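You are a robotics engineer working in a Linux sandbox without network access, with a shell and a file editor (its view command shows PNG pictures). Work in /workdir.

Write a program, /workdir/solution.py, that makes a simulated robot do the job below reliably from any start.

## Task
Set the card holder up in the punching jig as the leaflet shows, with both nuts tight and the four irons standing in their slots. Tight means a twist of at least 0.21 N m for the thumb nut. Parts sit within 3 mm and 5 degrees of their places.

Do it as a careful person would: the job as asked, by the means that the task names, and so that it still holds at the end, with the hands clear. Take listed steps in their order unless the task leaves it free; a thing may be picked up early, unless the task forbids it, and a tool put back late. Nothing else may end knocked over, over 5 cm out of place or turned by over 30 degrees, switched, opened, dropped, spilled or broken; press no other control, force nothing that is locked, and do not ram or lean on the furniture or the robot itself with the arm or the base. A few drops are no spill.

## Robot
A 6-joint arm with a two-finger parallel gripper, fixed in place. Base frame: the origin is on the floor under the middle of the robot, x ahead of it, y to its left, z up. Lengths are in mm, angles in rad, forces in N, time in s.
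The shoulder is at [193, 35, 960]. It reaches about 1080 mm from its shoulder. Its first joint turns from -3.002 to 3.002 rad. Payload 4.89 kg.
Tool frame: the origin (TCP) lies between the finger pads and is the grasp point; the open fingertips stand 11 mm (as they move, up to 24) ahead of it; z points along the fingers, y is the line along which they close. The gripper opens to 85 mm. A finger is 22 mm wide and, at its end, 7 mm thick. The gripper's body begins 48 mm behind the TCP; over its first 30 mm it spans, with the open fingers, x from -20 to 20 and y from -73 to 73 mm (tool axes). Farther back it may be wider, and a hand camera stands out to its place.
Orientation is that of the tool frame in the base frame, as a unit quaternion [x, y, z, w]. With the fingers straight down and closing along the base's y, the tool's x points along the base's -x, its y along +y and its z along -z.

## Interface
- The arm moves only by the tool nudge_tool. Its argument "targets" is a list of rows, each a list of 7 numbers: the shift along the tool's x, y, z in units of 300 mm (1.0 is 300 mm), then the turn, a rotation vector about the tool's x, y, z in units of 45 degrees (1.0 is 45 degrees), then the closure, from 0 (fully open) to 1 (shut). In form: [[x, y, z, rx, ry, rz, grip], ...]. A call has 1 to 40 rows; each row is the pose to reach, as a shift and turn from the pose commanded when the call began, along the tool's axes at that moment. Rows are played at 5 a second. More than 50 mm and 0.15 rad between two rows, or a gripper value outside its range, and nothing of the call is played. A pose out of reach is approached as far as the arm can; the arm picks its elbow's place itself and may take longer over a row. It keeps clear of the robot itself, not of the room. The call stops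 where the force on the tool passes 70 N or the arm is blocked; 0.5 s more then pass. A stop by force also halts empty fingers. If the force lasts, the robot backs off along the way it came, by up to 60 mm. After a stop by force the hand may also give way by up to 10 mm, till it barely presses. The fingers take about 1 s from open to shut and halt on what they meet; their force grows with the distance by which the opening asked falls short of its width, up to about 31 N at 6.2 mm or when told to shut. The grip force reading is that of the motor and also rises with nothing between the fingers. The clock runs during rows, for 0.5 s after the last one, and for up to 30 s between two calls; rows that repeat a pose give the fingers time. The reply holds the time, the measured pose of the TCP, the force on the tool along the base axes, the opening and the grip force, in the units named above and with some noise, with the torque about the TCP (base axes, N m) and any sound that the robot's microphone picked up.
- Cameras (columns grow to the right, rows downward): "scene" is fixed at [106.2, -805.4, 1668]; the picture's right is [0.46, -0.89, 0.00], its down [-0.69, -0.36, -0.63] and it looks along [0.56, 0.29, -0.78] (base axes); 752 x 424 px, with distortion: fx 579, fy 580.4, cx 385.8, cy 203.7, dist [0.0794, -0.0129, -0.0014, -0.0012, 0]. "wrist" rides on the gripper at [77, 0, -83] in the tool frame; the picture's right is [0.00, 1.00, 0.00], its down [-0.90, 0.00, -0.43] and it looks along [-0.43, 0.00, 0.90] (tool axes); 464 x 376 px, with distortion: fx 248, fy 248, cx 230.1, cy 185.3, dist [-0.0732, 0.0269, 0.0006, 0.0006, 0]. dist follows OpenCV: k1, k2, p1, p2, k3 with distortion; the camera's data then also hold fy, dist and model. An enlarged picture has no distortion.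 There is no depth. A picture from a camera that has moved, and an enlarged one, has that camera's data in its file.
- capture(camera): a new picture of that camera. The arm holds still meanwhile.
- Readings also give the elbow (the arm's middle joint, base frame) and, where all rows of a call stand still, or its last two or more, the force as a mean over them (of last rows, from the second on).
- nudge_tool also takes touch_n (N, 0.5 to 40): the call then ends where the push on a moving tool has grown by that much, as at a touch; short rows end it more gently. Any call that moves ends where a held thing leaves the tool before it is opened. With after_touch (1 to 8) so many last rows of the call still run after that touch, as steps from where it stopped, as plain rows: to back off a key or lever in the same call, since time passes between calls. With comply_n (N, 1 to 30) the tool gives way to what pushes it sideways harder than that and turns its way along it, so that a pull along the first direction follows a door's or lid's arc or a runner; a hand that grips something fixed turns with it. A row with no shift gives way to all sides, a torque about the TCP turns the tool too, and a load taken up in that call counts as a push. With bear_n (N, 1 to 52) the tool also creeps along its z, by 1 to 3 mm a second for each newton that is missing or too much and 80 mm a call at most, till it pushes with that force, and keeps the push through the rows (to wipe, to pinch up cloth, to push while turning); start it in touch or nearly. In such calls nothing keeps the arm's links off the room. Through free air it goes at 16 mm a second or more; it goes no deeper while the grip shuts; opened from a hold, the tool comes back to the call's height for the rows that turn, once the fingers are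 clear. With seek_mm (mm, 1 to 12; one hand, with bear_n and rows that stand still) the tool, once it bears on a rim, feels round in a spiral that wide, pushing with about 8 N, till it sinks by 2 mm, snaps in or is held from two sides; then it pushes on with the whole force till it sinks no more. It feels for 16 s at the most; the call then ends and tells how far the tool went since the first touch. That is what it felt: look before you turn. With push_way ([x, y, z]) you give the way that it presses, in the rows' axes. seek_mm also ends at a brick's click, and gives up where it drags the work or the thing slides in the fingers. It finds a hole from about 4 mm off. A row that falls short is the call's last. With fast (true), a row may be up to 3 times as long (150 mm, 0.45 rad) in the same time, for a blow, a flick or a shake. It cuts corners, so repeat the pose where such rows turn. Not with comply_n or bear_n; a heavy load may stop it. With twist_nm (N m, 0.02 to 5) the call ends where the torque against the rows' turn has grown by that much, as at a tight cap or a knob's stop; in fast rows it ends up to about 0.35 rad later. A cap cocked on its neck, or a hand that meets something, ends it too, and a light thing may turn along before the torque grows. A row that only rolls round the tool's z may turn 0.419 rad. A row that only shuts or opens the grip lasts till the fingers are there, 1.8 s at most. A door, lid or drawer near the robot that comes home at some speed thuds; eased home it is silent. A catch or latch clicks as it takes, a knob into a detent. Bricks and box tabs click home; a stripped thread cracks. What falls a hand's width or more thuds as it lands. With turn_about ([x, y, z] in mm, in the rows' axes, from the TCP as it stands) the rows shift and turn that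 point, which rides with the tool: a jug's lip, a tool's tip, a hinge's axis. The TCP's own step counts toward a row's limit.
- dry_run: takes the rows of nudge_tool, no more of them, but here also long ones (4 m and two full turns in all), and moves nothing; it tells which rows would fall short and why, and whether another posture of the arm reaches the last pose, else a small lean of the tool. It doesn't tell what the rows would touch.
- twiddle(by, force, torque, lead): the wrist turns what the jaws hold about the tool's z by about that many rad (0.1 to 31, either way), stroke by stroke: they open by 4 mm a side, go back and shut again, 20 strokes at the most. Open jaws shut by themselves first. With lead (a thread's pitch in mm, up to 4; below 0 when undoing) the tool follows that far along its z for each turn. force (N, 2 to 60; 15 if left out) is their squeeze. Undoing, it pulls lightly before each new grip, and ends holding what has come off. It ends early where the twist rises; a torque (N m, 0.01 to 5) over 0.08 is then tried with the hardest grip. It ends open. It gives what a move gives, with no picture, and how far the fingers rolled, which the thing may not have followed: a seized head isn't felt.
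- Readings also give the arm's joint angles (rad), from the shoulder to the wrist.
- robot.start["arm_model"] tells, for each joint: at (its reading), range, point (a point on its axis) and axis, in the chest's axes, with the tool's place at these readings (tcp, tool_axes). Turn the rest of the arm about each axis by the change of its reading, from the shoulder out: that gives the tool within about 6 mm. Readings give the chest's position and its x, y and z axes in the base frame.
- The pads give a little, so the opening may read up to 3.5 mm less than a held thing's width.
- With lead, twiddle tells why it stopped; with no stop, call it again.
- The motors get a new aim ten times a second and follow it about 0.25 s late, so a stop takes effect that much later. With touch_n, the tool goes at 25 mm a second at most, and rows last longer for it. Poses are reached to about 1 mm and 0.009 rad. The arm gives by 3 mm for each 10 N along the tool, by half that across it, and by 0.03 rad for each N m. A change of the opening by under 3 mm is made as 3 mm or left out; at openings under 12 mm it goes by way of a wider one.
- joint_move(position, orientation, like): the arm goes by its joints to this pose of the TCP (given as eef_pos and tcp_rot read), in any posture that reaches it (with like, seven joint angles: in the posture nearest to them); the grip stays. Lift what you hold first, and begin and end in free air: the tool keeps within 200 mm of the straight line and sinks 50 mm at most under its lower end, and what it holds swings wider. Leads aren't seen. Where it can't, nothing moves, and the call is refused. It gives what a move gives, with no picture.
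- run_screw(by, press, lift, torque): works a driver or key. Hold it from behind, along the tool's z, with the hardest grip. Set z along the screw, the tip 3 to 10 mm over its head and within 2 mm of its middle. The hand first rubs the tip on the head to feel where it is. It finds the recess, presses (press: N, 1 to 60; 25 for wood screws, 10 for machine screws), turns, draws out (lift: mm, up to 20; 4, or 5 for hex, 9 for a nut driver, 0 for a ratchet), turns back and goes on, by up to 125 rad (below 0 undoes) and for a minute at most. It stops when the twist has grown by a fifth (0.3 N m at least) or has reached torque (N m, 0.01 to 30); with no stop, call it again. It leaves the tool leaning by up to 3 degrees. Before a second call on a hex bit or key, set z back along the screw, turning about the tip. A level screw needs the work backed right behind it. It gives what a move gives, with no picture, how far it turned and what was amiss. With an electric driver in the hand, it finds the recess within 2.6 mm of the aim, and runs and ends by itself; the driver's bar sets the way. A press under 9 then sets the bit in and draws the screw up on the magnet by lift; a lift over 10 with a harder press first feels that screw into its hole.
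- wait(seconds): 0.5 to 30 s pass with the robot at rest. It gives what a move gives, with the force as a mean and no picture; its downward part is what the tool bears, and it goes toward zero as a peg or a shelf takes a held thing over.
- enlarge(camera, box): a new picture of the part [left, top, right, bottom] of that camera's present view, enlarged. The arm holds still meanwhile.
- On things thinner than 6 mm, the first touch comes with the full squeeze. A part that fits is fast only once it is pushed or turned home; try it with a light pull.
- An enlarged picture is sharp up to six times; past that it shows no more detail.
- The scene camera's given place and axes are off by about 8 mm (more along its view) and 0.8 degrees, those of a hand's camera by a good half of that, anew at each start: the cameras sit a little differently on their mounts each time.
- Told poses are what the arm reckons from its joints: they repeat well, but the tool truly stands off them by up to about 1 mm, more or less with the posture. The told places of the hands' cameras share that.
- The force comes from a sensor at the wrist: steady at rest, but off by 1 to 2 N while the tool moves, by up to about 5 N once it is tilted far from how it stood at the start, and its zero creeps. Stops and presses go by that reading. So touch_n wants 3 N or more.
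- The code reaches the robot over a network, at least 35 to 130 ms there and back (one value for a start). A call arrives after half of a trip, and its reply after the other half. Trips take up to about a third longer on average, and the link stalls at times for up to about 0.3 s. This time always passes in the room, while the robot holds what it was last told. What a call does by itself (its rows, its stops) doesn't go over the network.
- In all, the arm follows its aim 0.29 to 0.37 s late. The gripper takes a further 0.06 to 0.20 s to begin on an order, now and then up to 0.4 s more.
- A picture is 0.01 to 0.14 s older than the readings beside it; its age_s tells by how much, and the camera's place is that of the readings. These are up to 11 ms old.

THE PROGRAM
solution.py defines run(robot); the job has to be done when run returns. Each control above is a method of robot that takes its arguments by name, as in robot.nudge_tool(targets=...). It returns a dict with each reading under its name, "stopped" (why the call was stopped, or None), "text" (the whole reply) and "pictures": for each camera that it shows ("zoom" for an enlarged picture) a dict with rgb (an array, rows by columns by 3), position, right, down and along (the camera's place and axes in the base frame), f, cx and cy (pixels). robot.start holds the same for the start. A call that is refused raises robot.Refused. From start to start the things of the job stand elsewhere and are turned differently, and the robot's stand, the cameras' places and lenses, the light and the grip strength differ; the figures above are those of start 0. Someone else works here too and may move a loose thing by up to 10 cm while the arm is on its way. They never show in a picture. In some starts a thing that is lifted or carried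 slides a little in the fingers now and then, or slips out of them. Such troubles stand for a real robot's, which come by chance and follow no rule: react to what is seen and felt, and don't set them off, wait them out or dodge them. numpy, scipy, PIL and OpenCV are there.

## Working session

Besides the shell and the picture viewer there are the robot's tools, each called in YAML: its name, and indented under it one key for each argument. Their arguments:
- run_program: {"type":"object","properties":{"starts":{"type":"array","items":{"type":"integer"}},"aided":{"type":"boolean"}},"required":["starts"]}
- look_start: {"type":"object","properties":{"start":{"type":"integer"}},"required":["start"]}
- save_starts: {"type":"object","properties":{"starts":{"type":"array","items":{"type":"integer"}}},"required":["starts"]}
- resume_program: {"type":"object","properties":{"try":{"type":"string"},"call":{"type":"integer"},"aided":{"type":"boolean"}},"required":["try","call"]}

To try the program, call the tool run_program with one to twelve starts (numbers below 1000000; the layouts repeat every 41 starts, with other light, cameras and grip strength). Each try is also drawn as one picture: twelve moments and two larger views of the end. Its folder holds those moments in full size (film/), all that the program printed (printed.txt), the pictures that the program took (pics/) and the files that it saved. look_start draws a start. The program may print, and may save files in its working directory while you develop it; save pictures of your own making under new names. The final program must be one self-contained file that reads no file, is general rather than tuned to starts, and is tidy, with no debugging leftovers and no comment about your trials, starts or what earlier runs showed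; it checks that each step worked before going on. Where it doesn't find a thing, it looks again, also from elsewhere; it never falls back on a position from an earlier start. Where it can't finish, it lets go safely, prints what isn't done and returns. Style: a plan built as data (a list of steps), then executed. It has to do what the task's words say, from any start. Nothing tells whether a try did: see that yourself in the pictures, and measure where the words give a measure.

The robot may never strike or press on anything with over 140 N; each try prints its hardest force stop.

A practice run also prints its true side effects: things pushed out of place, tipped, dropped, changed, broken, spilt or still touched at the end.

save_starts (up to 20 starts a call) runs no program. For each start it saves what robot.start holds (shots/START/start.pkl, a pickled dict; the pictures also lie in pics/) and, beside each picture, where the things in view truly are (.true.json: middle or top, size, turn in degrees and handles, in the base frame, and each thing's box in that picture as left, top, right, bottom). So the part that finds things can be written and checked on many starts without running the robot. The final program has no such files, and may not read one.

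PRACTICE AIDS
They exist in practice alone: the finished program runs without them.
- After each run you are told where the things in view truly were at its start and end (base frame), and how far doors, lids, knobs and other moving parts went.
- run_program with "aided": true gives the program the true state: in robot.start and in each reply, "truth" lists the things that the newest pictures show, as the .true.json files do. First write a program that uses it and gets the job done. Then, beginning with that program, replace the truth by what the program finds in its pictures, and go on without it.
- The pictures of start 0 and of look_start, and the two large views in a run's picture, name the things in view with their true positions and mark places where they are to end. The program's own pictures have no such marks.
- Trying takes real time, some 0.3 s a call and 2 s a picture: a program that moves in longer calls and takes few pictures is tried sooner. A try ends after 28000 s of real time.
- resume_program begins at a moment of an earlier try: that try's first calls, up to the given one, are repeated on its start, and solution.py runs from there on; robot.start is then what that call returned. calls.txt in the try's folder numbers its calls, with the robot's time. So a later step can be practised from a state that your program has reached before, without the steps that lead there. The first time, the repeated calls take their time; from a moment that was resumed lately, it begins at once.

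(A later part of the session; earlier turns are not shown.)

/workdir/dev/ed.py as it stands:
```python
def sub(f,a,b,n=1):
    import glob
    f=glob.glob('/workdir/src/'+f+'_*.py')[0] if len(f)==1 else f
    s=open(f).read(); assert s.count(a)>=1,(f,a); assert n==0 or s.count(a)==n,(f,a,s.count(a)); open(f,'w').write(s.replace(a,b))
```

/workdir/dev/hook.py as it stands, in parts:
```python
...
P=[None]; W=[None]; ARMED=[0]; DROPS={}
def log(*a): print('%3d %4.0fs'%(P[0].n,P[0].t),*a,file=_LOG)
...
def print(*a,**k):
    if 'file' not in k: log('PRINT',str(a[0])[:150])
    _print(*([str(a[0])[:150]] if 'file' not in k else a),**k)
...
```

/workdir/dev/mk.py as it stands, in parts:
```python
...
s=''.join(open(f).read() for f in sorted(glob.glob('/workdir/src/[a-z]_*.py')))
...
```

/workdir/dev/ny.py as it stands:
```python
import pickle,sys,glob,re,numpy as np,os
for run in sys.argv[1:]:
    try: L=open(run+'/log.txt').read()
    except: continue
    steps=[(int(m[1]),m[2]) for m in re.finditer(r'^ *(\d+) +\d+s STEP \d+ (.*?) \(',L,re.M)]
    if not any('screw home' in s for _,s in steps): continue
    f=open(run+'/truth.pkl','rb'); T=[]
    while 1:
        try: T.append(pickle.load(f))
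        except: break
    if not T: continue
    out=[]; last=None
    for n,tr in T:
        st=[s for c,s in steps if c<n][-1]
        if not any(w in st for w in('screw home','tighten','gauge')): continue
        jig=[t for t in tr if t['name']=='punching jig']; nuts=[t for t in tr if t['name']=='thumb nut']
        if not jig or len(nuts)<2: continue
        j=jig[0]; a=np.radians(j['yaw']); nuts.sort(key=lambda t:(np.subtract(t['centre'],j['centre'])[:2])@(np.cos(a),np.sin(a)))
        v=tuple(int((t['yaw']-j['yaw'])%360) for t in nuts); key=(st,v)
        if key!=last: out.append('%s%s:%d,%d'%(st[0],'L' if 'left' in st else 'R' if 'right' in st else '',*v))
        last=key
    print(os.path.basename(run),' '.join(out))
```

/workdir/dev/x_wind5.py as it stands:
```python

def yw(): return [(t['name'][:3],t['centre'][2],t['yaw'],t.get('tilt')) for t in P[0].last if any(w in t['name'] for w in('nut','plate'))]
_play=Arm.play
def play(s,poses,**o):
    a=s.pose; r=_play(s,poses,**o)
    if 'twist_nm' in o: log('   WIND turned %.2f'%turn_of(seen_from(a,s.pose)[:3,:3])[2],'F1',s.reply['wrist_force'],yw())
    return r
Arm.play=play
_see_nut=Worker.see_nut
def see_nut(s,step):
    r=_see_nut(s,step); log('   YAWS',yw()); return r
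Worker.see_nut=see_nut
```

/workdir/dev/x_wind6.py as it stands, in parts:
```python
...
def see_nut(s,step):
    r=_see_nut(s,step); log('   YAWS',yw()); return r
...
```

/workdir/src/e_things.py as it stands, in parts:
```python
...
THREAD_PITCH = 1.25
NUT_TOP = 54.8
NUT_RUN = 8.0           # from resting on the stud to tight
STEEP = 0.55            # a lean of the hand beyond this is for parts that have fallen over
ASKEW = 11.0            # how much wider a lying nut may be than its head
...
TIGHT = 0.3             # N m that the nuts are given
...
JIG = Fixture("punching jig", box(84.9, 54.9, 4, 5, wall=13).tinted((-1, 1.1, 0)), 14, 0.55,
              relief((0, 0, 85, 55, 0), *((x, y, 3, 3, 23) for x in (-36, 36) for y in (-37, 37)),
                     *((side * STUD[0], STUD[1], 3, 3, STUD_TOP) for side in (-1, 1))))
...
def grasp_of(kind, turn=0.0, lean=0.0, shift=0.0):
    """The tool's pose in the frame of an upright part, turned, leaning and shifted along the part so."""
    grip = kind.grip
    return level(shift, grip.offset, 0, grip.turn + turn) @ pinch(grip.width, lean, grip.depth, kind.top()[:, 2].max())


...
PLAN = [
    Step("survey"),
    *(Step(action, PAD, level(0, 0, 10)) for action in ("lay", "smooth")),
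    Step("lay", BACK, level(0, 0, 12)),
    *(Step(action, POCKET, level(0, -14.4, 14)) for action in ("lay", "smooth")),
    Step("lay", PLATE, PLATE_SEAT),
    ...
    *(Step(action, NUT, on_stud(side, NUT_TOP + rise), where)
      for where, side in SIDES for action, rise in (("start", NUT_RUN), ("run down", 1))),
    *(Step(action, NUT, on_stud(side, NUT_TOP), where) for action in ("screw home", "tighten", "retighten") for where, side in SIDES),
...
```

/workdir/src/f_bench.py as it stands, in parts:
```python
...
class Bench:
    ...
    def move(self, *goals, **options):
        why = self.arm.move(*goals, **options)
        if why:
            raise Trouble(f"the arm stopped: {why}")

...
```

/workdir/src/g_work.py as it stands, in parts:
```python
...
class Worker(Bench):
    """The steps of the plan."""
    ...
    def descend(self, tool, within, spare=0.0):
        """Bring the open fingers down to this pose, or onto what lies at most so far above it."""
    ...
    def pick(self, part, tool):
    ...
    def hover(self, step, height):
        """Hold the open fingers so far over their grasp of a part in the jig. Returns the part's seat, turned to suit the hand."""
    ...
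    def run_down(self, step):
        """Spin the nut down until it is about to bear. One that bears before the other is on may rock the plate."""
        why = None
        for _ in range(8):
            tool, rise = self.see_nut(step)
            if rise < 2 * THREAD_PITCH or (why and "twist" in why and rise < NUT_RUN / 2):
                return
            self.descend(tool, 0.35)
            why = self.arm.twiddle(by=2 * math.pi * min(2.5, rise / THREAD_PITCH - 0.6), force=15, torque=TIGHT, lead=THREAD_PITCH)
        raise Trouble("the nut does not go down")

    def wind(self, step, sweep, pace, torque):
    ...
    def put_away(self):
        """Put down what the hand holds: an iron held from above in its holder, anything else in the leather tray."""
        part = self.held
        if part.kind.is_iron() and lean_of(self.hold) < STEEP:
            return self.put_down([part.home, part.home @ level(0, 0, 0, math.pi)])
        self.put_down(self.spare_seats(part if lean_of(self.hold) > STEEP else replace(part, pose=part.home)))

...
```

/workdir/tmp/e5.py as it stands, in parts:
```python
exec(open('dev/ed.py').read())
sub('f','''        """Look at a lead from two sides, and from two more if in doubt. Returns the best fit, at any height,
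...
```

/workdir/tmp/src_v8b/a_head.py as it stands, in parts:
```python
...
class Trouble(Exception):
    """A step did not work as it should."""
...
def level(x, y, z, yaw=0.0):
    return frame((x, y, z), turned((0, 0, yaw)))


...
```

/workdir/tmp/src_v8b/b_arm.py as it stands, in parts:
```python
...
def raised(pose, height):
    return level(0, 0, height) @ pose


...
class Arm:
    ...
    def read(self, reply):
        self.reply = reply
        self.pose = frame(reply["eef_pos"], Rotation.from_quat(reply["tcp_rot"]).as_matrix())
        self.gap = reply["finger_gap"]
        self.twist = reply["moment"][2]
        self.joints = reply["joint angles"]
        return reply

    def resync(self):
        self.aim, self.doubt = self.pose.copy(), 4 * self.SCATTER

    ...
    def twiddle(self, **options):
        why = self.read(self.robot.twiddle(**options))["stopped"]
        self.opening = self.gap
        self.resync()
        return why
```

```bash
cd /workdir && cat runs/068_start411/log.txt | grep -v "MOMENT\|nut rise" | cut -c1-1200
```

```text
284    0s STEP 13 screw home the left thumb nut (real 0s)
288  759s    YAWS [('cle', 798.0, -90.0, 0), ('thu', 803.0, 19.0, 0), ('thu', 804.0, 0.0, 0)]
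293  786s TW None {'stopped': None, 'time': 786.0, 'eef_pos': [655.7, -364.5, 830.8], 'tcp_rot': [0.727, 0.686, 0.002, 0.0], 'wrist_force': [-0.5, 0.3, 0.2], 'mean force': [-0.54, 0.35, 0.29], 'moment': [-0.05, -0.06, 0.01], 'finger_gap': 42.4, 'finger_force': 0.1, 'joint angles': [-0.744, 0.663, 0.0, 1.51, 2.173, 1.567, 0.885], 'elbow': [257.0, -172.1, 1295.1], 'chest position': [-0.1, 0.0, 959.9], 'chest axes': [[1.0, 0.0, 0.0], [0.0, 1.0, 0.0], [0.0, 0.0, 1.0]], 'fingers rolled': 4.8, 'strokes': 3} time: 786.0
eef_pos: [655.7, -364.5, 830.8]
tcp_rot: [0.727, 0.686, 0.002, 0.0]
wrist_force: [-0.5, 0.3, 0.2]
mean force: [-0.54, 0.35, 0.29]
moment: [-0.05, -0.06, 0.01]
finger_gap: 42.4
finger_force: 0.1
joint angles: [-0.744, 0.663, 0.0, 1.51, 2.173, 1.567, 0.885]
elbow: [257.0, -172.1, 1295.1]
chest position: [-0.1, 0.0, 959.9]
chest axes: [[1.0, 0.0, 0.0], [0.0, 1.0, 0.0], [0.0, 0.0, 1.0]]
fingers rolled: 4.8
strokes: 3
298  793s    YAWS [('cle', 798.0, -90.0, 0), ('thu', 803.0, 19.0, 0), ('thu', 803.0, 85.0, 0)]
302  804s    STOP nudge_tool stopped in row 12: the torque grew by the amount asked; the commanded  [654.7, -255.4, 830.0]
302  804s    WIND turned 0.98 F1 [-0.6, -0.1, 0.8] [('cle', 798.0, -90.0, 0), ('thu', 803.0, -34.0, 0), ('thu', 803.0, 85.0, 0)]
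304  807s STEP 14 screw home the right thumb nut (real 78s)
308  810s    YAWS [('cle', 798.0, -90.0, 0), ('thu', 803.0, -34.0, 0), ('thu', 803.0, 85.0, 0)]
312  822s    STOP nudge_tool stopped in row 13: the torque grew by the amount asked; the commanded  [655.8, -364.6, 829.6]
312  822s    WIND turned 1.12 F1 [-0.6, 0.4, 0.7] [('cle', 798.0, -90.0, 0), ('thu', 803.0, -34.0, 0), ('thu', 803.0, 21.0, 0)]
314  825s STEP 15 tighten the left thumb nut (real 111s)
318  828s    YAWS [('cle', 798.0, -90.0, 0), ('thu', 803.0, -34.0, 0), ('thu', 803.0, 21.0, 0)]
322  838s    STOP nudge_tool stopped in row 12: the torque grew by the amount asked; the commanded  [654.7, -255.3, 829.9]
322  838s    WIND turned 0.20 F1 [-0.3, 0.5, 0.8] [('cle', 798.0, -90.0, 0), ('thu', 803.0, -34.0, 0), ('thu', 803.0, 21.0, 0)]
324  841s STEP 16 tighten the right thumb nut (real 134s)
328  844s    YAWS [('cle', 798.0, -90.0, 0), ('thu', 803.0, -34.0, 0), ('thu', 803.0, 21.0, 0)]
332  860s    WIND turned 0.66 F1 [-0.3, 0.0, 0.8] [('cle', 798.0, -90.0, 0), ('thu', 803.0, -34.0, 0), ('thu', 803.0, -3.0, 0)]
337  865s    YAWS [('cle', 798.0, -90.0, 0), ('thu', 803.0, -34.0, 0), ('thu', 803.0, -3.0, 0)]
341  876s    STOP nudge_tool stopped in row 11: the torque grew by the amount asked; the commanded  [655.5, -364.5, 830.0]
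341  876s    WIND turned 0.18 F1 [0.0, 0.2, 0.4] [('cle', 798.0, -90.0, 0), ('thu', 803.0, -34.0, 0), ('thu', 803.0, -5.0, 0)]
344  881s END real 206s
```

```bash
cd /workdir && cp -r src tmp/src_v9 && python3 - <<'EOF'
exec(open('dev/ed.py').read())
sub('e','''NUT_TOP = 54.8
NUT_RUN = 8.0           # from resting on the stud to tight
''','''NUT_TOP = 55.0
NUT_RUN = 7.5           # from resting on the stud to bearing on the washer
NUT_PLAY = 0.15         # what is left of that until both nuts are down
''')
sub('e','''("run down", 1)))''','''("run down", NUT_PLAY)))''')
sub('g','''        """Spin the nut down until it is about to bear. One that bears before the other is on may rock the plate."""
        why = None
        for _ in range(8):
            tool, rise = self.see_nut(step)
            if rise < 2 * THREAD_PITCH or (why and "twist" in why and rise < NUT_RUN / 2):
                return
            self.descend(tool, 0.35)
            why = self.arm.twiddle(by=2 * math.pi * min(2.5, rise / THREAD_PITCH - 0.6), force=15, torque=TIGHT, lead=THREAD_PITCH)
        raise Trouble("the nut does not go down")
''','''        """Spin the nut down until it is about to bear: one that bears while the other stands high rocks the plate.
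        The count of its turns tells the way left more finely than the picture does, as long as the two agree."""
        counted, why = NUT_RUN - NUT_PLAY, None
        for _ in range(8):
            tool, rise = self.see_nut(step)
            way = counted if abs(rise - counted) < 1.5 else rise - THREAD_PITCH
            if way < 0.1 or (why and "twist" in why and rise < NUT_RUN / 2):
                return
            self.descend(tool, 0.35)
            why = self.arm.twiddle(by=2 * math.pi * min(3.0, way / THREAD_PITCH), force=15, torque=TIGHT, lead=THREAD_PITCH)
            counted -= THREAD_PITCH * self.arm.reply["fingers rolled"] / (2 * math.pi)
        raise Trouble("the nut does not go down")
''')
EOF
grep -n "NUT_RUN\|NUT_TOP" src/*.py | cut -c1-170; grep -rn "fingers rolled" runs/0[0-4]*/printed.txt runs/0[0-4]*/log.txt 2>/dev/null | cut -c1-200 | head -5; grep -h "STOP twiddle" runs/*/log.txt | cut -c12-120 | sed 's/\[.*//' | sort | uniq -c | sort -rn | head
```

```text
src/e_things.py:12:NUT_TOP = 55.0
src/e_things.py:13:NUT_RUN = 7.5           # from resting on the stud to bearing on the washer
src/e_things.py:282:    *(Step(action, NUT, on_stud(side, NUT_TOP + rise), where)
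src/e_things.py:283:      for where, side in SIDES for action, rise in (("start", NUT_RUN), ("run down", NUT_PLAY))),
src/e_things.py:284:    *(Step(action, NUT, on_stud(side, NUT_TOP), where) for action in ("screw home", "tighten", "retighten") for where, side in SIDES),
src/g_work.py:330:        seat = self.hover(step, NUT_RUN + 26)
src/g_work.py:332:        fits = [refine(views, NUT.outline, raised(seat, rise), (0.3, 0.3, 4, 0, 0, 0), 3) for rise in (0, NUT_RUN / 2, NUT_RUN)]
src/g_work.py:341:        counted, why = NUT_RUN - NUT_PLAY, None
src/g_work.py:345:            if way < 0.1 or (why and "twist" in why and rise < NUT_RUN / 2):
src/g_work.py:375:        if self.wind(step, 0.7, 0.02, TIGHT) > NUT_RUN / 2:
runs/012_start2/printed.txt:14:fingers rolled: 6.283
runs/012_start2/printed.txt:15:strokes: 4 {'stopped': None, 'time': 270.9, 'eef_pos': [574.0, -237.5, 840.9], 'wrist_force': [0.8, -0.5, 0.0], 'mean force': [0.9, -0.31, -0.24], 'moment': [0.07, 0.1, 
runs/012_start2/printed.txt:17: {'stopped': None, 'time': 301.9, 'eef_pos': [574.0, -237.5, 839.6], 'wrist_force': [0.4, -0.6, -0.1], 'mean force': [0.65, -0.34, -0.21], 'moment': [0.11, 0.07, -0.01],
runs/012_start2/printed.txt:19: {'stopped': None, 'time': 332.2, 'eef_pos': [574.2, -237.9, 838.5], 'wrist_force': [0.8, -0.2, 0.1], 'mean force': [0.84, -0.22, 0.05], 'moment': [0.03, 0.1, -0.02], 'f
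runs/012_start2/printed.txt:21: {'stopped': None, 'time': 362.0, 'eef_pos': [574.5, -236.8, 837.3], 'wrist_force': [0.4, -0.3, -0.2], 'mean force': [0.48, -0.35, -0.18], 'moment': [0.03, 0.06, -0.01],
     68   STOP twiddle the twist at the wrist rose to the torque asked for 
      5   STOP twiddle the twist at the wrist rose to the torque asked for
      1   STOP twiddle the grip shut on nothing 
```

```bash
cd /workdir && python3 - <<'EOF'
exec(open('dev/ed.py').read())
sub('b','''        why = self.read(self.robot.twiddle(**options))["stopped"]
        self.opening = self.gap
        self.resync()
        return why
''','''        """Returns how far the fingers rolled, and why they stopped short or None."""
        reply = self.read(self.robot.twiddle(**options))
        self.opening = self.gap
        self.resync()
        return reply.get("fingers rolled", 0.0), reply["stopped"]
''')
sub('g','''            why = self.arm.twiddle(by=2 * math.pi * min(3.0, way / THREAD_PITCH), force=15, torque=TIGHT, lead=THREAD_PITCH)
            counted -= THREAD_PITCH * self.arm.reply["fingers rolled"] / (2 * math.pi)
''','''            rolled, why = self.arm.twiddle(by=2 * math.pi * min(3.0, way / THREAD_PITCH), force=15, torque=TIGHT, lead=THREAD_PITCH)
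            counted -= THREAD_PITCH * rolled / (2 * math.pi)
''')
EOF
cp dev/x_wind5.py dev/x_chk.py; cat >> dev/x_chk.py <<'EOF'
_check=Worker.check; DONE=[]
def check(s,step):
    if not DONE:
        DONE.append(1); k=int(abs(P[0].start['pictures']['wrist']['f']*100))%8
        if k<4:
            st=PLAN[20+k]; part=s.seated[st]; pose=part.pose.copy(); log('SABOTAGE',st)
            s.seated.pop(st); s.loose.append(part); part.astray=False
            tool=s.hover(st,st.kind.grip.depth+32)@grasp_of(st.kind)
            tool=level(*(pose-s.places[JIG]@st.seat)[:2,3],0)@tool
            s.pick(part,tool); s.move(raised(s.arm.aim,25),stride=10); s.put_away()
            s.loose.remove(part); part.pose=pose; part.lost_near=None; s.seated[st]=part; log('SABOTAGE done')
    return _check(s,step)
Worker.check=check
EOF
python3 dev/mk.py extra=dev/x_chk.py; python3 -c "print([n%41 for n in (493,496,499,502,505,508,511,514)])"; sed -n '/def hunt/,/^$/p' src/f_bench.py
```

```text
[1, 4, 7, 10, 13, 16, 19, 22]
    def hunt(self, part, seat):
        """Look for a lost part where it lay last and where it was to go, and all round where it went missing.
        It may be half hidden: with no sure sighting the best one counts, the more readily the longer the hunt goes on."""
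        part.hunts += 1
        kind, tried, best = part.kind, [], (-DOUBT * min(part.hunts, 3), None)
        self.arm.opening = FULL_GAP
```

run_program:
  starts: [493,496,499,502,505,508,511,514]
  aided: true

```text
start 493: the program ran to its end; ended at 1559 s after 853 calls; force stops 0; side effects: none; picture: runs/069_start493/film.png
truly, at the start (base frame, mm): punching jig middle [670.0, -310.0, 775.0], turned -90.0 degrees; punching pad middle [638.0, 118.0, 760.0], turned -88.0 degrees; tan back panel middle [637.0, -7.0, 764.0], turned -92.0 degrees; brown pocket panel middle [637.0, -132.0, 764.0], turned -87.0 degrees; clear guide plate middle [611.0, -510.0, 779.0], turned -89.0 degrees; fibre washer middle [536.0, -466.0, 765.0], turned -89.0 degrees; fibre washer middle [536.0, -516.0, 765.0], turned -89.0 degrees; narrow stitching iron middle [534.0, -656.0, 807.0], turned -89.0 degrees; narrow stitching iron middle [533.0, -566.0, 807.0], turned -89.0 degrees; wide stitching iron middle [534.0, -701.0, 807.0], turned -89.0 degrees; wide stitching iron middle [533.0, -611.0, 807.0], turned -89.0 degrees; thumb nut middle [617.0, -630.0, 770.0], turned -89.0 degrees; thumb nut middle [618.0, -690.0, 770.0], turned -89.0 degrees; leather tray middle [637.0, -7.0, 756.0], turned -90.0 degrees; double-sided tape roll middle [891.0, 156.0, 758.0], turned -90.0 degrees
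truly, at the end (base frame, mm): punching jig middle [670.0, -310.0, 775.0], turned -90.0 degrees; punching pad middle [670.0, -309.0, 769.0], turned -89.0 degrees; tan back panel middle [670.0, -310.0, 775.0], turned -90.0 degrees; brown pocket panel middle [656.0, -310.0, 777.0], turned -90.0 degrees; clear guide plate middle [669.0, -310.0, 798.0], turned -90.0 degrees; fibre washer middle [656.0, -365.0, 785.0], turned -30.0 degrees; narrow stitching iron middle [689.0, -354.0, 828.0], turned 0.0 degrees; narrow stitching iron middle [688.0, -263.0, 828.0], turned 0.0 degrees; wide stitching iron middle [643.0, -326.0, 830.0], turned -90.0 degrees; wide stitching iron middle [642.0, -294.0, 830.0], turned -90.0 degrees; thumb nut middle [656.0, -255.0, 803.0], turned -25.0 degrees; thumb nut middle [656.0, -365.0, 803.0], turned -22.0 degrees; iron tray middle [574.0, -581.0, 765.0], turned -90.0 degrees; tape backing scrap middle [938.0, -401.0, 750.0], its own corners [[922.0, -399.0, 750.0], [923.0, -408.0, 750.0], [952.0, -403.0, 750.0], [950.0, -396.0, 750.0]], 100% lying open; leather tray middle [637.0, -7.0, 756.0], turned -90.0 degrees; pencil middle [974.0, -388.0, 754.0], turned -176.0 degrees
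start the left thumb nut: the arm stopped: stopped in row 4: the held thing left the tool; the commanded pose is now the measured one

start 496: the program ran to its end; ended at 1743 s after 935 calls; force stops 0; side effects: none; picture: runs/069_start496/film.png
truly, at the start (base frame, mm): punching jig middle [640.0, -359.0, 775.0], turned -8.0 degrees; punching pad middle [629.0, 50.0, 760.0], turned -85.0 degrees; tan back panel middle [635.0, -75.0, 764.0], turned -89.0 degrees; brown pocket panel middle [642.0, -200.0, 764.0], turned -84.0 degrees; clear guide plate middle [614.0, -593.0, 779.0], turned -91.0 degrees; fibre washer middle [540.0, -546.0, 765.0], turned -91.0 degrees; fibre washer middle [539.0, -596.0, 765.0], turned -91.0 degrees; narrow stitching iron middle [532.0, -736.0, 807.0], turned -91.0 degrees; narrow stitching iron middle [534.0, -646.0, 807.0], turned -91.0 degrees; wide stitching iron middle [531.0, -781.0, 807.0], turned -91.0 degrees; wide stitching iron middle [533.0, -691.0, 807.0], turned -91.0 degrees; thumb nut middle [616.0, -713.0, 770.0], turned -91.0 degrees; thumb nut middle [615.0, -773.0, 770.0], turned -91.0 degrees; leather tray middle [635.0, -75.0, 756.0], turned -87.0 degrees
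truly, at the end (base frame, mm): punching jig middle [640.0, -359.0, 775.0], turned -9.0 degrees; punching pad middle [640.0, -359.0, 769.0], turned -9.0 degrees; tan back panel middle [639.0, -359.0, 775.0], turned -9.0 degrees; brown pocket panel middle [637.0, -373.0, 777.0], turned -8.0 degrees; clear guide plate middle [640.0, -359.0, 798.0], turned -8.0 degrees; fibre washer middle [691.0, -380.0, 785.0], turned -98.0 degrees; narrow stitching iron middle [685.0, -347.0, 828.0], turned -98.0 degrees; narrow stitching iron middle [596.0, -334.0, 828.0], turned -98.0 degrees; wide stitching iron middle [652.0, -388.0, 830.0], turned -8.0 degrees; wide stitching iron middle [621.0, -382.0, 830.0], turned -8.0 degrees; thumb nut middle [584.0, -365.0, 803.0], turned 151.0 degrees; thumb nut middle [692.0, -381.0, 803.0], turned -89.0 degrees; iron tray middle [578.0, -663.0, 765.0], turned -92.0 degrees; tape backing scrap middle [938.0, -451.0, 750.0], its own corners [[922.0, -449.0, 750.0], [923.0, -458.0, 750.0], [952.0, -453.0, 750.0], [950.0, -446.0, 750.0]], 100% lying open; leather tray middle [635.0, -75.0, 756.0], turned -87.0 degrees; pencil middle [974.0, -438.0, 754.0], turned -176.0 degrees
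start the right thumb nut: the arm stopped: stopped in row 5: the held thing left the tool; the commanded pose is now the measured one

start 499: the program ran to its end; ended at 1695 s after 869 calls; force stops 0; side effects: none; picture: runs/069_start499/film.png
truly, at the start (base frame, mm): punching jig middle [670.0, -310.0, 775.0], turned -90.0 degrees; punching pad middle [571.0, 126.0, 760.0], turned -82.0 degrees; tan back panel middle [584.0, 2.0, 764.0], turned -86.0 degrees; brown pocket panel middle [597.0, -123.0, 764.0], turned -81.0 degrees; clear guide plate middle [611.0, -537.0, 779.0], turned -93.0 degrees; fibre washer middle [538.0, -488.0, 765.0], turned -93.0 degrees; fibre washer middle [536.0, -538.0, 765.0], turned -93.0 degrees; narrow stitching iron middle [523.0, -677.0, 807.0], turned -93.0 degrees; narrow stitching iron middle [529.0, -588.0, 807.0], turned -93.0 degrees; wide stitching iron middle [521.0, -722.0, 807.0], turned -93.0 degrees; wide stitching iron middle [526.0, -632.0, 807.0], turned -93.0 degrees; thumb nut middle [609.0, -657.0, 770.0], turned -93.0 degrees; thumb nut middle [605.0, -717.0, 770.0], turned -93.0 degrees
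truly, at the end (base frame, mm): punching jig middle [670.0, -310.0, 775.0], turned -90.0 degrees; punching pad middle [671.0, -310.0, 769.0], turned -90.0 degrees; tan back panel middle [670.0, -310.0, 775.0], turned -90.0 degrees; brown pocket panel middle [656.0, -310.0, 777.0], turned -90.0 degrees; clear guide plate middle [670.0, -310.0, 798.0], turned -90.0 degrees; fibre washer middle [656.0, -365.0, 785.0], turned -32.0 degrees; narrow stitching iron middle [690.0, -355.0, 828.0], turned 0.0 degrees; narrow stitching iron middle [690.0, -264.0, 828.0], turned 0.0 degrees; wide stitching iron middle [641.0, -326.0, 830.0], turned -90.0 degrees; wide stitching iron middle [641.0, -295.0, 830.0], turned -90.0 degrees; thumb nut middle [656.0, -255.0, 803.0], turned -24.0 degrees; thumb nut middle [656.0, -365.0, 803.0], turned 6.0 degrees; iron tray middle [572.0, -607.0, 765.0], turned -93.0 degrees; tape backing scrap middle [938.0, -401.0, 750.0], its own corners [[922.0, -399.0, 750.0], [923.0, -408.0, 750.0], [952.0, -403.0, 750.0], [950.0, -396.0, 750.0]], 100% lying open; leather tray middle [584.0, 2.0, 756.0], turned -84.0 degrees; pencil middle [974.0, -388.0, 754.0], turned -176.0 degrees
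smooth the brown pocket panel: the brown pocket panel does not lie flat

start 502: the program ran to its end; ended at 1033 s after 494 calls; force stops 0; side effects: none; picture: runs/069_start502/film.png
truly, at the start (base frame, mm): punching jig middle [670.0, -10.0, 775.0], turned -90.0 degrees; punching pad middle [610.0, 433.0, 760.0], turned -96.0 degrees; tan back panel middle [593.0, 309.0, 764.0], turned -100.0 degrees; brown pocket panel middle [575.0, 185.0, 764.0], turned -95.0 degrees; clear guide plate middle [627.0, -239.0, 779.0], turned -94.0 degrees; fibre washer middle [556.0, -188.0, 765.0], turned -94.0 degrees; fibre washer middle [552.0, -238.0, 765.0], turned -94.0 degrees; narrow stitching iron middle [538.0, -378.0, 807.0], turned -94.0 degrees; narrow stitching iron middle [545.0, -288.0, 807.0], turned -94.0 degrees; wide stitching iron middle [535.0, -423.0, 807.0], turned -94.0 degrees; wide stitching iron middle [541.0, -333.0, 807.0], turned -94.0 degrees; thumb nut middle [624.0, -359.0, 770.0], turned -94.0 degrees; thumb nut middle [620.0, -419.0, 770.0], turned -94.0 degrees; leather tray middle [593.0, 309.0, 756.0], turned -98.0 degrees
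truly, at the end (base frame, mm): punching jig middle [670.0, -10.0, 775.0], turned -90.0 degrees; punching pad middle [670.0, -11.0, 769.0], turned 90.0 degrees; tan back panel middle [670.0, -11.0, 775.0], turned 90.0 degrees; brown pocket panel middle [655.0, -10.0, 777.0], turned -90.0 degrees; clear guide plate middle [670.0, -10.0, 798.0], turned -90.0 degrees; fibre washer middle [655.0, -65.0, 785.0], turned -30.0 degrees; narrow stitching iron middle [690.0, -55.0, 828.0], turned 0.0 degrees; narrow stitching iron middle [689.0, 36.0, 828.0], turned 0.0 degrees; wide stitching iron middle [641.0, -26.0, 830.0], turned -90.0 degrees; wide stitching iron middle [641.0, 5.0, 830.0], turned -90.0 degrees; thumb nut middle [656.0, 44.0, 803.0], turned -24.0 degrees; thumb nut middle [656.0, -65.0, 803.0], turned -9.0 degrees; iron tray middle [589.0, -306.0, 765.0], turned -95.0 degrees; tape backing scrap middle [938.0, -101.0, 750.0], its own corners [[921.0, -100.0, 750.0], [923.0, -108.0, 750.0], [952.0, -103.0, 750.0], [950.0, -96.0, 750.0]], 100% lying open; pencil middle [974.0, -88.0, 754.0], turned -176.0 degrees; leather tray middle [593.0, 309.0, 756.0], turned -98.0 degrees
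check the left narrow stitching iron: the arm stopped: stopped in row 5: the held thing left the tool; the commanded pose is now the measured one

start 505: the program ran to its end; ended at 1565 s after 796 calls; force stops 0; side effects: none; picture: runs/069_start505/film.png
truly, at the start (base frame, mm): punching jig middle [720.0, -260.0, 775.0], turned -90.0 degrees; punching pad middle [613.0, 175.0, 760.0], turned -79.0 degrees; tan back panel middle [634.0, 52.0, 764.0], turned -83.0 degrees; brown pocket panel middle [654.0, -72.0, 764.0], turned -78.0 degrees; clear guide plate middle [662.0, -451.0, 779.0], turned -93.0 degrees; fibre washer middle [590.0, -401.0, 765.0], turned -93.0 degrees; fibre washer middle [587.0, -451.0, 765.0], turned -93.0 degrees; narrow stitching iron middle [575.0, -591.0, 807.0], turned -93.0 degrees; narrow stitching iron middle [580.0, -501.0, 807.0], turned -93.0 degrees; wide stitching iron middle [572.0, -636.0, 807.0], turned -93.0 degrees; wide stitching iron middle [577.0, -546.0, 807.0], turned -93.0 degrees; thumb nut middle [660.0, -571.0, 770.0], turned -93.0 degrees; thumb nut middle [657.0, -631.0, 770.0], turned -93.0 degrees; leather tray middle [634.0, 52.0, 756.0], turned -81.0 degrees
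truly, at the end (base frame, mm): punching jig middle [720.0, -260.0, 775.0], turned -90.0 degrees; punching pad middle [720.0, -260.0, 769.0], turned -90.0 degrees; tan back panel middle [721.0, -260.0, 775.0], turned -90.0 degrees; brown pocket panel middle [706.0, -260.0, 777.0], turned -89.0 degrees; clear guide plate middle [720.0, -261.0, 798.0], turned -90.0 degrees; fibre washer middle [706.0, -315.0, 785.0], turned -29.0 degrees; narrow stitching iron middle [740.0, -305.0, 828.0], turned 0.0 degrees; narrow stitching iron middle [740.0, -214.0, 828.0], turned 0.0 degrees; wide stitching iron middle [691.0, -277.0, 830.0], turned -90.0 degrees; wide stitching iron middle [691.0, -245.0, 830.0], turned -90.0 degrees; thumb nut middle [706.0, -205.0, 803.0], turned -25.0 degrees; thumb nut middle [706.0, -315.0, 803.0], turned -22.0 degrees; iron tray middle [625.0, -520.0, 765.0], turned -93.0 degrees; tape backing scrap middle [988.0, -351.0, 750.0], its own corners [[972.0, -349.0, 750.0], [973.0, -358.0, 750.0], [1002.0, -353.0, 750.0], [1000.0, -346.0, 750.0]], 100% lying open; pencil middle [1024.0, -338.0, 754.0], turned -176.0 degrees; leather tray middle [634.0, 52.0, 756.0], turned -81.0 degrees

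start 508: the program ran to its end; ended at 3013 s after 1810 calls; force stops 0; side effects: none; picture: runs/069_start508/film.png
truly, at the start (base frame, mm): punching jig middle [693.0, 326.0, 775.0], turned -45.0 degrees; punching pad middle [305.0, 593.0, 760.0], turned -43.0 degrees; tan back panel middle [394.0, 505.0, 764.0], turned -47.0 degrees; brown pocket panel middle [482.0, 417.0, 764.0], turned -42.0 degrees; clear guide plate middle [798.0, 140.0, 779.0], turned -48.0 degrees; fibre washer middle [712.0, 124.0, 765.0], turned -48.0 degrees; fibre washer middle [746.0, 87.0, 765.0], turned -48.0 degrees; narrow stitching iron middle [836.0, -20.0, 807.0], turned -48.0 degrees; narrow stitching iron middle [776.0, 47.0, 807.0], turned -48.0 degrees; wide stitching iron middle [866.0, -54.0, 807.0], turned -48.0 degrees; wide stitching iron middle [806.0, 13.0, 807.0], turned -48.0 degrees; thumb nut middle [882.0, 55.0, 770.0], turned -48.0 degrees; thumb nut middle [922.0, 10.0, 770.0], turned -48.0 degrees; leather tray middle [394.0, 505.0, 756.0], turned -45.0 degrees
truly, at the end (base frame, mm): punching jig middle [693.0, 325.0, 775.0], turned -45.0 degrees; punching pad middle [693.0, 326.0, 769.0], turned 135.0 degrees; tan back panel middle [693.0, 326.0, 775.0], turned -45.0 degrees; brown pocket panel middle [683.0, 315.0, 777.0], turned -45.0 degrees; clear guide plate middle [693.0, 325.0, 798.0], turned -45.0 degrees; fibre washer middle [721.0, 277.0, 785.0], turned 15.0 degrees; narrow stitching iron middle [740.0, 306.0, 828.0], turned 45.0 degrees; narrow stitching iron middle [675.0, 371.0, 828.0], turned 45.0 degrees; wide stitching iron middle [685.0, 295.0, 830.0], turned -45.0 degrees; wide stitching iron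 middle [663.0, 317.0, 830.0], turned -45.0 degrees; thumb nut middle [644.0, 354.0, 803.0], turned 22.0 degrees; thumb nut middle [721.0, 277.0, 803.0], turned 52.0 degrees; iron tray middle [822.0, 67.0, 765.0], turned -48.0 degrees; tape backing scrap middle [946.0, 450.0, 750.0], its own corners [[934.0, 440.0, 750.0], [941.0, 436.0, 750.0], [958.0, 459.0, 750.0], [952.0, 463.0, 750.0]], 100% lying open; pencil middle [963.0, 486.0, 754.0], turned -131.0 degrees; leather card holder middle [804.0, 618.0, 751.0], turned -24.0 degrees
check the left narrow stitching iron: the fingers missed the narrow stitching iron
check the left narrow stitching iron: the fingers met something on their way down
check the left narrow stitching iron: the fingers met something on their way down
check the left narrow stitching iron: the fingers missed the narrow stitching iron
check the left narrow stitching iron: the arm stopped: stopped in row 4: the held thing left the tool; the commanded pose is now the measured one
check the left narrow stitching iron: the fingers missed the narrow stitching iron
check the left narrow stitching iron: the fingers missed the narrow stitching iron
check the left narrow stitching iron: the fingers missed the narrow stitching iron
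check the left narrow stitching iron: the fingers met something on their way down
check the left narrow stitching iron: the fingers missed the narrow stitching iron

start 511: the program ran to its end; ended at 1586 s after 833 calls; force stops 0; side effects: none; picture: runs/069_start511/film.png
truly, at the start (base frame, mm): punching jig middle [216.0, 714.0, 775.0], turned -110.0 degrees; punching pad middle [-219.0, 573.0, 760.0], turned 17.0 degrees; tan back panel middle [-98.0, 605.0, 764.0], turned 13.0 degrees; brown pocket panel middle [23.0, 637.0, 764.0], turned 18.0 degrees; clear guide plate middle [403.0, 628.0, 779.0], turned -2.0 degrees; fibre washer middle [355.0, 555.0, 765.0], turned -2.0 degrees; fibre washer middle [405.0, 553.0, 765.0], turned -2.0 degrees; narrow stitching iron middle [545.0, 543.0, 807.0], turned -2.0 degrees; narrow stitching iron middle [455.0, 547.0, 807.0], turned -2.0 degrees; wide stitching iron middle [590.0, 541.0, 807.0], turned -2.0 degrees; wide stitching iron middle [500.0, 545.0, 807.0], turned -2.0 degrees; thumb nut middle [523.0, 628.0, 770.0], turned -2.0 degrees; thumb nut middle [583.0, 626.0, 770.0], turned -2.0 degrees; iron tray middle [472.0, 595.0, 765.0], turned -2.0 degrees; leather tray middle [-98.0, 605.0, 756.0], turned 15.0 degrees
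truly, at the end (base frame, mm): punching jig middle [216.0, 714.0, 775.0], turned -110.0 degrees; punching pad middle [216.0, 714.0, 769.0], turned 70.0 degrees; tan back panel middle [216.0, 713.0, 775.0], turned 70.0 degrees; brown pocket panel middle [202.0, 719.0, 777.0], turned -110.0 degrees; clear guide plate middle [216.0, 714.0, 798.0], turned -110.0 degrees; fibre washer middle [221.0, 769.0, 785.0], turned -50.0 degrees; narrow stitching iron middle [219.0, 666.0, 828.0], turned -20.0 degrees; narrow stitching iron middle [251.0, 751.0, 828.0], turned -20.0 degrees; wide stitching iron middle [185.0, 709.0, 830.0], turned 70.0 degrees; wide stitching iron middle [197.0, 739.0, 830.0], turned 70.0 degrees; thumb nut middle [222.0, 770.0, 803.0], turned -42.0 degrees; thumb nut middle [184.0, 667.0, 803.0], turned -14.0 degrees; tape backing scrap middle [301.0, 938.0, 750.0], its own corners [[299.0, 922.0, 750.0], [308.0, 923.0, 750.0], [303.0, 952.0, 750.0], [296.0, 950.0, 750.0]], 100% lying open; leather card holder middle [82.0, 956.0, 751.0], turned 21.0 degrees; pencil middle [288.0, 974.0, 754.0], turned -86.0 degrees; leather tray middle [-98.0, 605.0, 756.0], turned 15.0 degrees

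start 514: the program ran to its end; ended at 4748 s after 2898 calls; force stops 3, the hardest at 78 N; side effects: none; picture: runs/069_start514/film.png
truly, at the start (base frame, mm): punching jig middle [676.0, -141.0, 775.0], turned -99.0 degrees; punching pad middle [590.0, 304.0, 760.0], turned -99.0 degrees; tan back panel middle [567.0, 182.0, 764.0], turned -103.0 degrees; brown pocket panel middle [543.0, 59.0, 764.0], turned -98.0 degrees; clear guide plate middle [568.0, -379.0, 779.0], turned -95.0 degrees; fibre washer middle [497.0, -327.0, 765.0], turned -95.0 degrees; fibre washer middle [493.0, -377.0, 765.0], turned -95.0 degrees; narrow stitching iron middle [476.0, -516.0, 807.0], turned -95.0 degrees; narrow stitching iron middle [484.0, -426.0, 807.0], turned -95.0 degrees; wide stitching iron middle [472.0, -561.0, 807.0], turned -95.0 degrees; wide stitching iron middle [480.0, -471.0, 807.0], turned -95.0 degrees; thumb nut middle [562.0, -499.0, 770.0], turned -95.0 degrees; thumb nut middle [556.0, -558.0, 770.0], turned -95.0 degrees; iron tray middle [531.0, -446.0, 765.0], turned -95.0 degrees; punching leaflet middle [725.0, -557.0, 883.0], turned -102.0 degrees
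truly, at the end (base frame, mm): punching jig middle [675.0, -141.0, 775.0], turned -99.0 degrees; punching pad middle [675.0, -141.0, 769.0], turned 81.0 degrees; tan back panel middle [676.0, -140.0, 775.0], turned 81.0 degrees; brown pocket panel middle [661.0, -138.0, 777.0], turned -99.0 degrees; clear guide plate middle [675.0, -140.0, 798.0], turned -99.0 degrees; fibre washer middle [670.0, -85.0, 785.0], turned -39.0 degrees; narrow stitching iron middle [687.0, -190.0, 828.0], turned -9.0 degrees; narrow stitching iron middle [546.0, -463.0, 761.0], turned -14.0 degrees; wide stitching iron middle [646.0, -152.0, 830.0], turned -99.0 degrees; wide stitching iron middle [648.0, -120.0, 830.0], turned -99.0 degrees; thumb nut middle [670.0, -84.0, 803.0], turned -123.0 degrees; thumb nut middle [653.0, -192.0, 803.0], turned -14.0 degrees; leather card holder middle [906.0, -32.0, 751.0], turned -69.0 degrees; tape backing scrap middle [888.0, -251.0, 750.0], its own corners [[872.0, -249.0, 750.0], [873.0, -258.0, 750.0], [902.0, -253.0, 750.0], [900.0, -246.0, 750.0]], 100% lying open; pencil middle [924.0, -238.0, 754.0], turned -176.0 degrees; four-prong pricking iron middle [971.0, -139.0, 752.0], turned -37.0 degrees
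stand the left narrow stitching iron: the arm stopped: stopped in row 5: the held thing left the tool; the commanded pose is now the measured one
check the left narrow stitching iron: the fingers missed the narrow stitching iron
check the left narrow stitching iron: the fingers missed the narrow stitching iron
check the left narrow stitching iron: the arm stopped: stopped in row 5: the force on the tool passed its limit at 78 N (the readings are from after t
check the left narrow stitching iron: the arm stopped: stopped in row 5: the force on the tool passed its limit at 76 N (the readings are from after t
check the left narrow stitching iron: the arm stopped: stopped in row 2: the force on the tool passed its limit at 74 N (the readings are from after t
check the left narrow stitching iron: the fingers missed the narrow stitching iron
check the left narrow stitching iron: the fingers missed the narrow stitching iron
check the left narrow stitching iron: the fingers missed the narrow stitching iron
check the left narrow stitching iron: the fingers missed the narrow stitching iron
check the left narrow stitching iron: the fingers missed the narrow stitching iron
check the left narrow stitching iron: the fingers missed the narrow stitching iron
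check the left narrow stitching iron: the fingers missed the narrow stitching iron
Not done: check the left narrow stitching iron; check the right narrow stitching iron; check the left wide stitching iron; check the right wide stitch
```

```bash
cd /workdir && python3 dev/ny.py runs/069*; for s in 493 496 499 502 505 508 511 514; do echo "== $s $(grep -c . runs/069_start$s/log.txt) $(grep 'SABOTAGE' runs/069_start$s/log.txt | tr '\n' ' ' | cut -c1-150)"; done; grep -A45 "STEP 24" runs/069_start508/log.txt | cut -c1-190
```

```text
069_start493 sL:119,119 sR:69,119 tL:69,84 tR:65,84 rL:65,69 rR:65,69 g:65,68
069_start496 sL:298,320 sR:180,320 tL:180,320 tR:153,321 tR:155,297 rL:157,280 rR:158,281 g:158,274
069_start499 sL:118,147 sR:79,147 tL:79,107 tR:67,107 rL:67,98 rR:66,98 g:66,96
069_start502 sL:119,137 sR:77,137 tL:77,98 tR:68,98 rL:68,81 rR:66,81 g:66,81
069_start505 sL:119,119 sR:76,119 tL:76,79 tR:67,79 rL:67,70 rR:65,70 g:65,68
069_start508 sL:118,148 sR:77,148 tL:77,108 tR:68,108 rL:68,98 rR:67,98 g:67,97
069_start511 sL:120,148 sR:77,148 tL:77,111 tR:69,111 rL:69,98 rR:68,98 g:68,96
069_start514 sL:119,118 sR:7,118 tL:7,113 tL:337,115 tR:336,116 rL:336,88 rR:336,88 g:336,85
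== 493 189 497 1045s SABOTAGE stand the left narrow stitching iron 543 1128s SABOTAGE done 
== 496 214 529 1139s SABOTAGE stand the left narrow stitching iron 569 1213s SABOTAGE done 
== 499 195 507 1142s SABOTAGE stand the left narrow stitching iron 530 1191s SABOTAGE done 
== 502 145 465  995s SABOTAGE stand the left narrow stitching iron 
== 505 184 465 1055s SABOTAGE stand the left narrow stitching iron 504 1131s SABOTAGE done 
== 508 370 460  981s SABOTAGE stand the left narrow stitching iron 483 1026s SABOTAGE done 
== 511 195 494 1080s SABOTAGE stand the left narrow stitching iron 512 1116s SABOTAGE done 
== 514 516 534 1115s SABOTAGE stand the left narrow stitching iron 581 1198s SABOTAGE done 
460  981s STEP 24 check the left narrow stitching iron (real 1257s)
460  981s SABOTAGE stand the left narrow stitching iron
483 1026s  put down [774.1 47.7 860.1 y-48.2 t0.3]
483 1026s SABOTAGE done
503 1047s  study [651.0 352.8 893.0 y51.7 t8.1] -> no [660.6 351.0 867.7 y44.7 t8.8] margin -0.05 T[ 73.7 -51.5  12.6] y0 t1
503 1047s  study [675.1 370.5 880.8 y44.2 t2.2] -> no [660.6 351.0 867.7 y44.7 t8.8] margin -0.05 T[ 73.7 -51.5  12.6] y0 t1
509 1052s  leads 716,369,t90 719,368,t90 722,365,t90 741,345,t90 542,452,t90 746,353,t90
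524 1074s  study [670.7 398.1 797.8 y48.8 t80.9] -> no [687.3 402.9 762.4 y43.1 t92.2] margin -0.19 T[ 15.9 -58.6  63.5] y2 t1
524 1074s  study [678.3 405.2 764.8 y-43.5 t90.0] -> no [670.7 398.1 797.8 y48.8 t80.9] margin -0.09 T[ 29.3 -57.9  38.5] y-4 t1
539 1096s  study [760.1 305.9 803.4 y-140.4 t75.8] -> no [737.7 325.1 807.3 y-140.2 t77.6] margin -0.10 T[ 34.  -58.7  32. ] y5 t1
539 1096s  study [755.7 330.9 761.8 y-135.1 t90.0] -> no [737.7 325.1 807.3 y-140.2 t77.6] margin -0.10 T[ 34.  -58.7  32. ] y5 t1
552 1115s  study [693.9 377.1 789.7 y46.0 t87.0] -> no [684.8 396.3 776.2 y46.3 t86.5] margin -0.20 T[ 16.3 -54.1  55. ] y-1 t1
552 1115s  study [685.0 402.6 761.8 y44.3 t90.0] -> no [693.9 377.1 789.7 y46.0 t87.0] margin -0.00 T[  7.4 -34.7  41.1] y-1 t1
565 1135s  study [756.2 312.8 796.2 y-139.2 t79.9] -> no [739.1 325.6 801.1 y-140.1 t81.0] margin -0.12 T[ 33.1 -59.4  35.2] y5 t1
565 1135s  study [778.4 308.2 761.8 y-135.1 t90.0] -> no [756.2 312.8 796.2 y-139.2 t79.9] margin -0.09 T[ 16.6 -45.9  41. ] y4 t1
578 1154s  study [497.8 497.1 753.7 y-71.4 t88.0] -> no [480.2 516.9 757.4 y129.8 t91.5] margin -0.18 T[ 223.2 -172.4   69.2] y-85 t1
578 1154s  study [505.0 489.2 764.8 y-45.7 t90.0] -> no [497.8 497.1 753.7 y-71.4 t88.0] margin -0.09 T[ 203.  -155.1   76.1] y-64 t1
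593 1176s  study [694.7 373.8 802.7 y48.0 t80.6] -> no [685.9 399.8 768.7 y44.4 t90.0] margin -0.16 T[ 16.4 -56.3  59.3] y1 t1
593 1176s  study [709.0 390.6 764.8 y-45.7 t90.0] -> no [694.7 373.8 802.7 y48.0 t80.6] margin -0.09 T[  5.8 -33.1  33.9] y-3 t1
599 1183s  leads 671,266,t90
612 1202s  study [708.4 230.0 753.6 y142.7 t85.4] -> no [709.1 224.5 751.0 y-84.3 t91.1] margin -0.25 T[66.2 43.6 76. ] y-51 t1
612 1202s  study [708.4 228.9 764.8 y134.9 t90.0] -> no [708.4 230.0 753.6 y142.7 t85.4] margin -0.21 T[66.3 37.7 78.7] y82 t1
618 1208s  leads 510,482,t90 499,499,t90 630,389,t90 531,463,t90 527,465,t90 706,381,t90
630 1226s  study [549.8 448.0 762.1 y-71.0 t91.0] -> no [549.3 448.3 763.1 y-68.4 t91.8] margin -0.05 T[ 228.  -178.1   63.3] y-67 t1
630 1226s  study [549.8 447.8 764.8 y139.3 t90.0] -> no [549.8 448.0 762.1 y-71.0 t91.0] margin -0.03 T[ 227.3 -178.    65. ] y-64 t1
642 1244s  study [534.7 465.0 757.0 y111.9 t92.1] -> no [551.0 448.1 746.4 y133.4 t97.8] margin -0.12 T[ 226.2 -177.4   74.5] y-88 t1
642 1244s  study [535.0 460.8 761.8 y-137.2 t90.0] -> no [534.7 465.0 757.0 y111.9 t92.1] margin -0.11 T[ 242.5 -194.9   69.1] y-67 t1
660 1269s  study [593.1 353.4 751.6 y33.7 t88.2] -> no [595.9 345.2 755.5 y131.8 t100.2] margin -0.42 T[104.5 -73.6  63.3] y-87 t1
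660 1269s  study [592.3 352.5 764.8 y43.5 t90.0] -> no [593.1 353.4 751.6 y33.7 t88.2] margin -0.11 T[107.8 -83.5  78.1] y11 t1
672 1288s  study [570.8 426.9 749.3 y-40.1 t87.5] -> no [574.6 423.5 762.6 y160.4 t90.5] margin -0.01 T[ 202.4 -153.7   64.9] y65 t1
672 1288s  study [568.4 426.2 761.8 y-135.1 t90.0] -> no [574.6 423.5 762.6 y160.4 t90.5] margin -0.01 T[ 202.4 -153.7   64.9] y65 t1
683 1305s  study [571.6 425.8 749.7 y159.1 t86.4] -> no [572.3 425.1 764.3 y-99.4 t91.4] margin -0.06 T[ 205.  -155.    62.5] y-36 t1
683 1305s  study [565.8 429.0 764.8 y137.1 t90.0] -> no [572.3 425.1 764.3 y-99.4 t91.4] margin -0.06 T[ 205.  -155.    62.5] y-36 t1
699 1329s  study [740.4 328.0 798.7 y-140.0 t76.5] -> no [742.1 327.5 795.8 y-136.7 t85.5] margin -0.11 T[ 32.8 -59.6  36.3] y2 t1
699 1329s  study [743.1 343.5 761.8 y-135.1 t90.0] -> no [742.1 327.5 795.8 y-136.7 t85.5] margin -0.11 T[ 32.8 -59.6  36.3] y2 t1
705 1336s  leads 710,375,t90 717,382,t90 878,127,t90 714,350,t90 862,144,t90 821,191,t90
719 1355s  study [671.3 397.4 797.8 y48.9 t80.7] -> no [673.5 391.7 804.1 y54.3 t67.6] margin -0.18 T[ 26.1 -57.2  43.9] y-9 t1
719 1355s  study [673.7 412.6 761.8 y44.3 t90.0] -> no [671.3 397.4 797.8 y48.9 t80.7] margin -0.16 T[ 28.7 -57.3  38.7] y-4 t1
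734 1377s  study [738.8 331.2 790.2 y-136.1 t93.8] -> no [754.4 336.1 760.4 y-128.7 t105.2] margin -0.20 T[ 24.2 -61.7  53.8] y-6 t1
734 1377s  study [753.7 344.9 764.8 y134.9 t90.0] -> no [754.4 336.1 760.4 y-128.7 t105.2] margin -0.20 T[ 24.2 -61.7  53.8] y-6 t1
750 1400s  study [760.4 312.7 785.4 y-138.8 t81.7] -> no [739.2 327.5 799.0 y-139.1 t80.7] margin -0.14 T[ 33.7 -60.7  37.5] y4 t1
750 1400s  study [751.1 312.9 761.8 y-135.1 t90.0] -> no [760.4 312.7 785.4 y-138.8 t81.7] margin -0.05 T[ 12.8 -45.8  50.2] y4 t1
757 1411s  study [788.8 232.5 764.8 y-52.2 t90.0] -> no [778.5 229.0 754.3 y-35.2 t88.3] margin -0.43 T[-75.6 115.   75.3] y80 t1
763 1418s  leads 714,387,t90 706,359,t90 712,340,t90 713,388,t90 729,374,t90
769 1426s  study [745.8 325.1 764.8 y139.3 t90.0] -> OK [758.5 308.9 794.3 y-140.7 t78.1] margin 0.06 T[ 13.1 -42.7  44.5] y6 t1
769 1426s  grasp unease 28.8 lean 0.15 wrist 1.1
```

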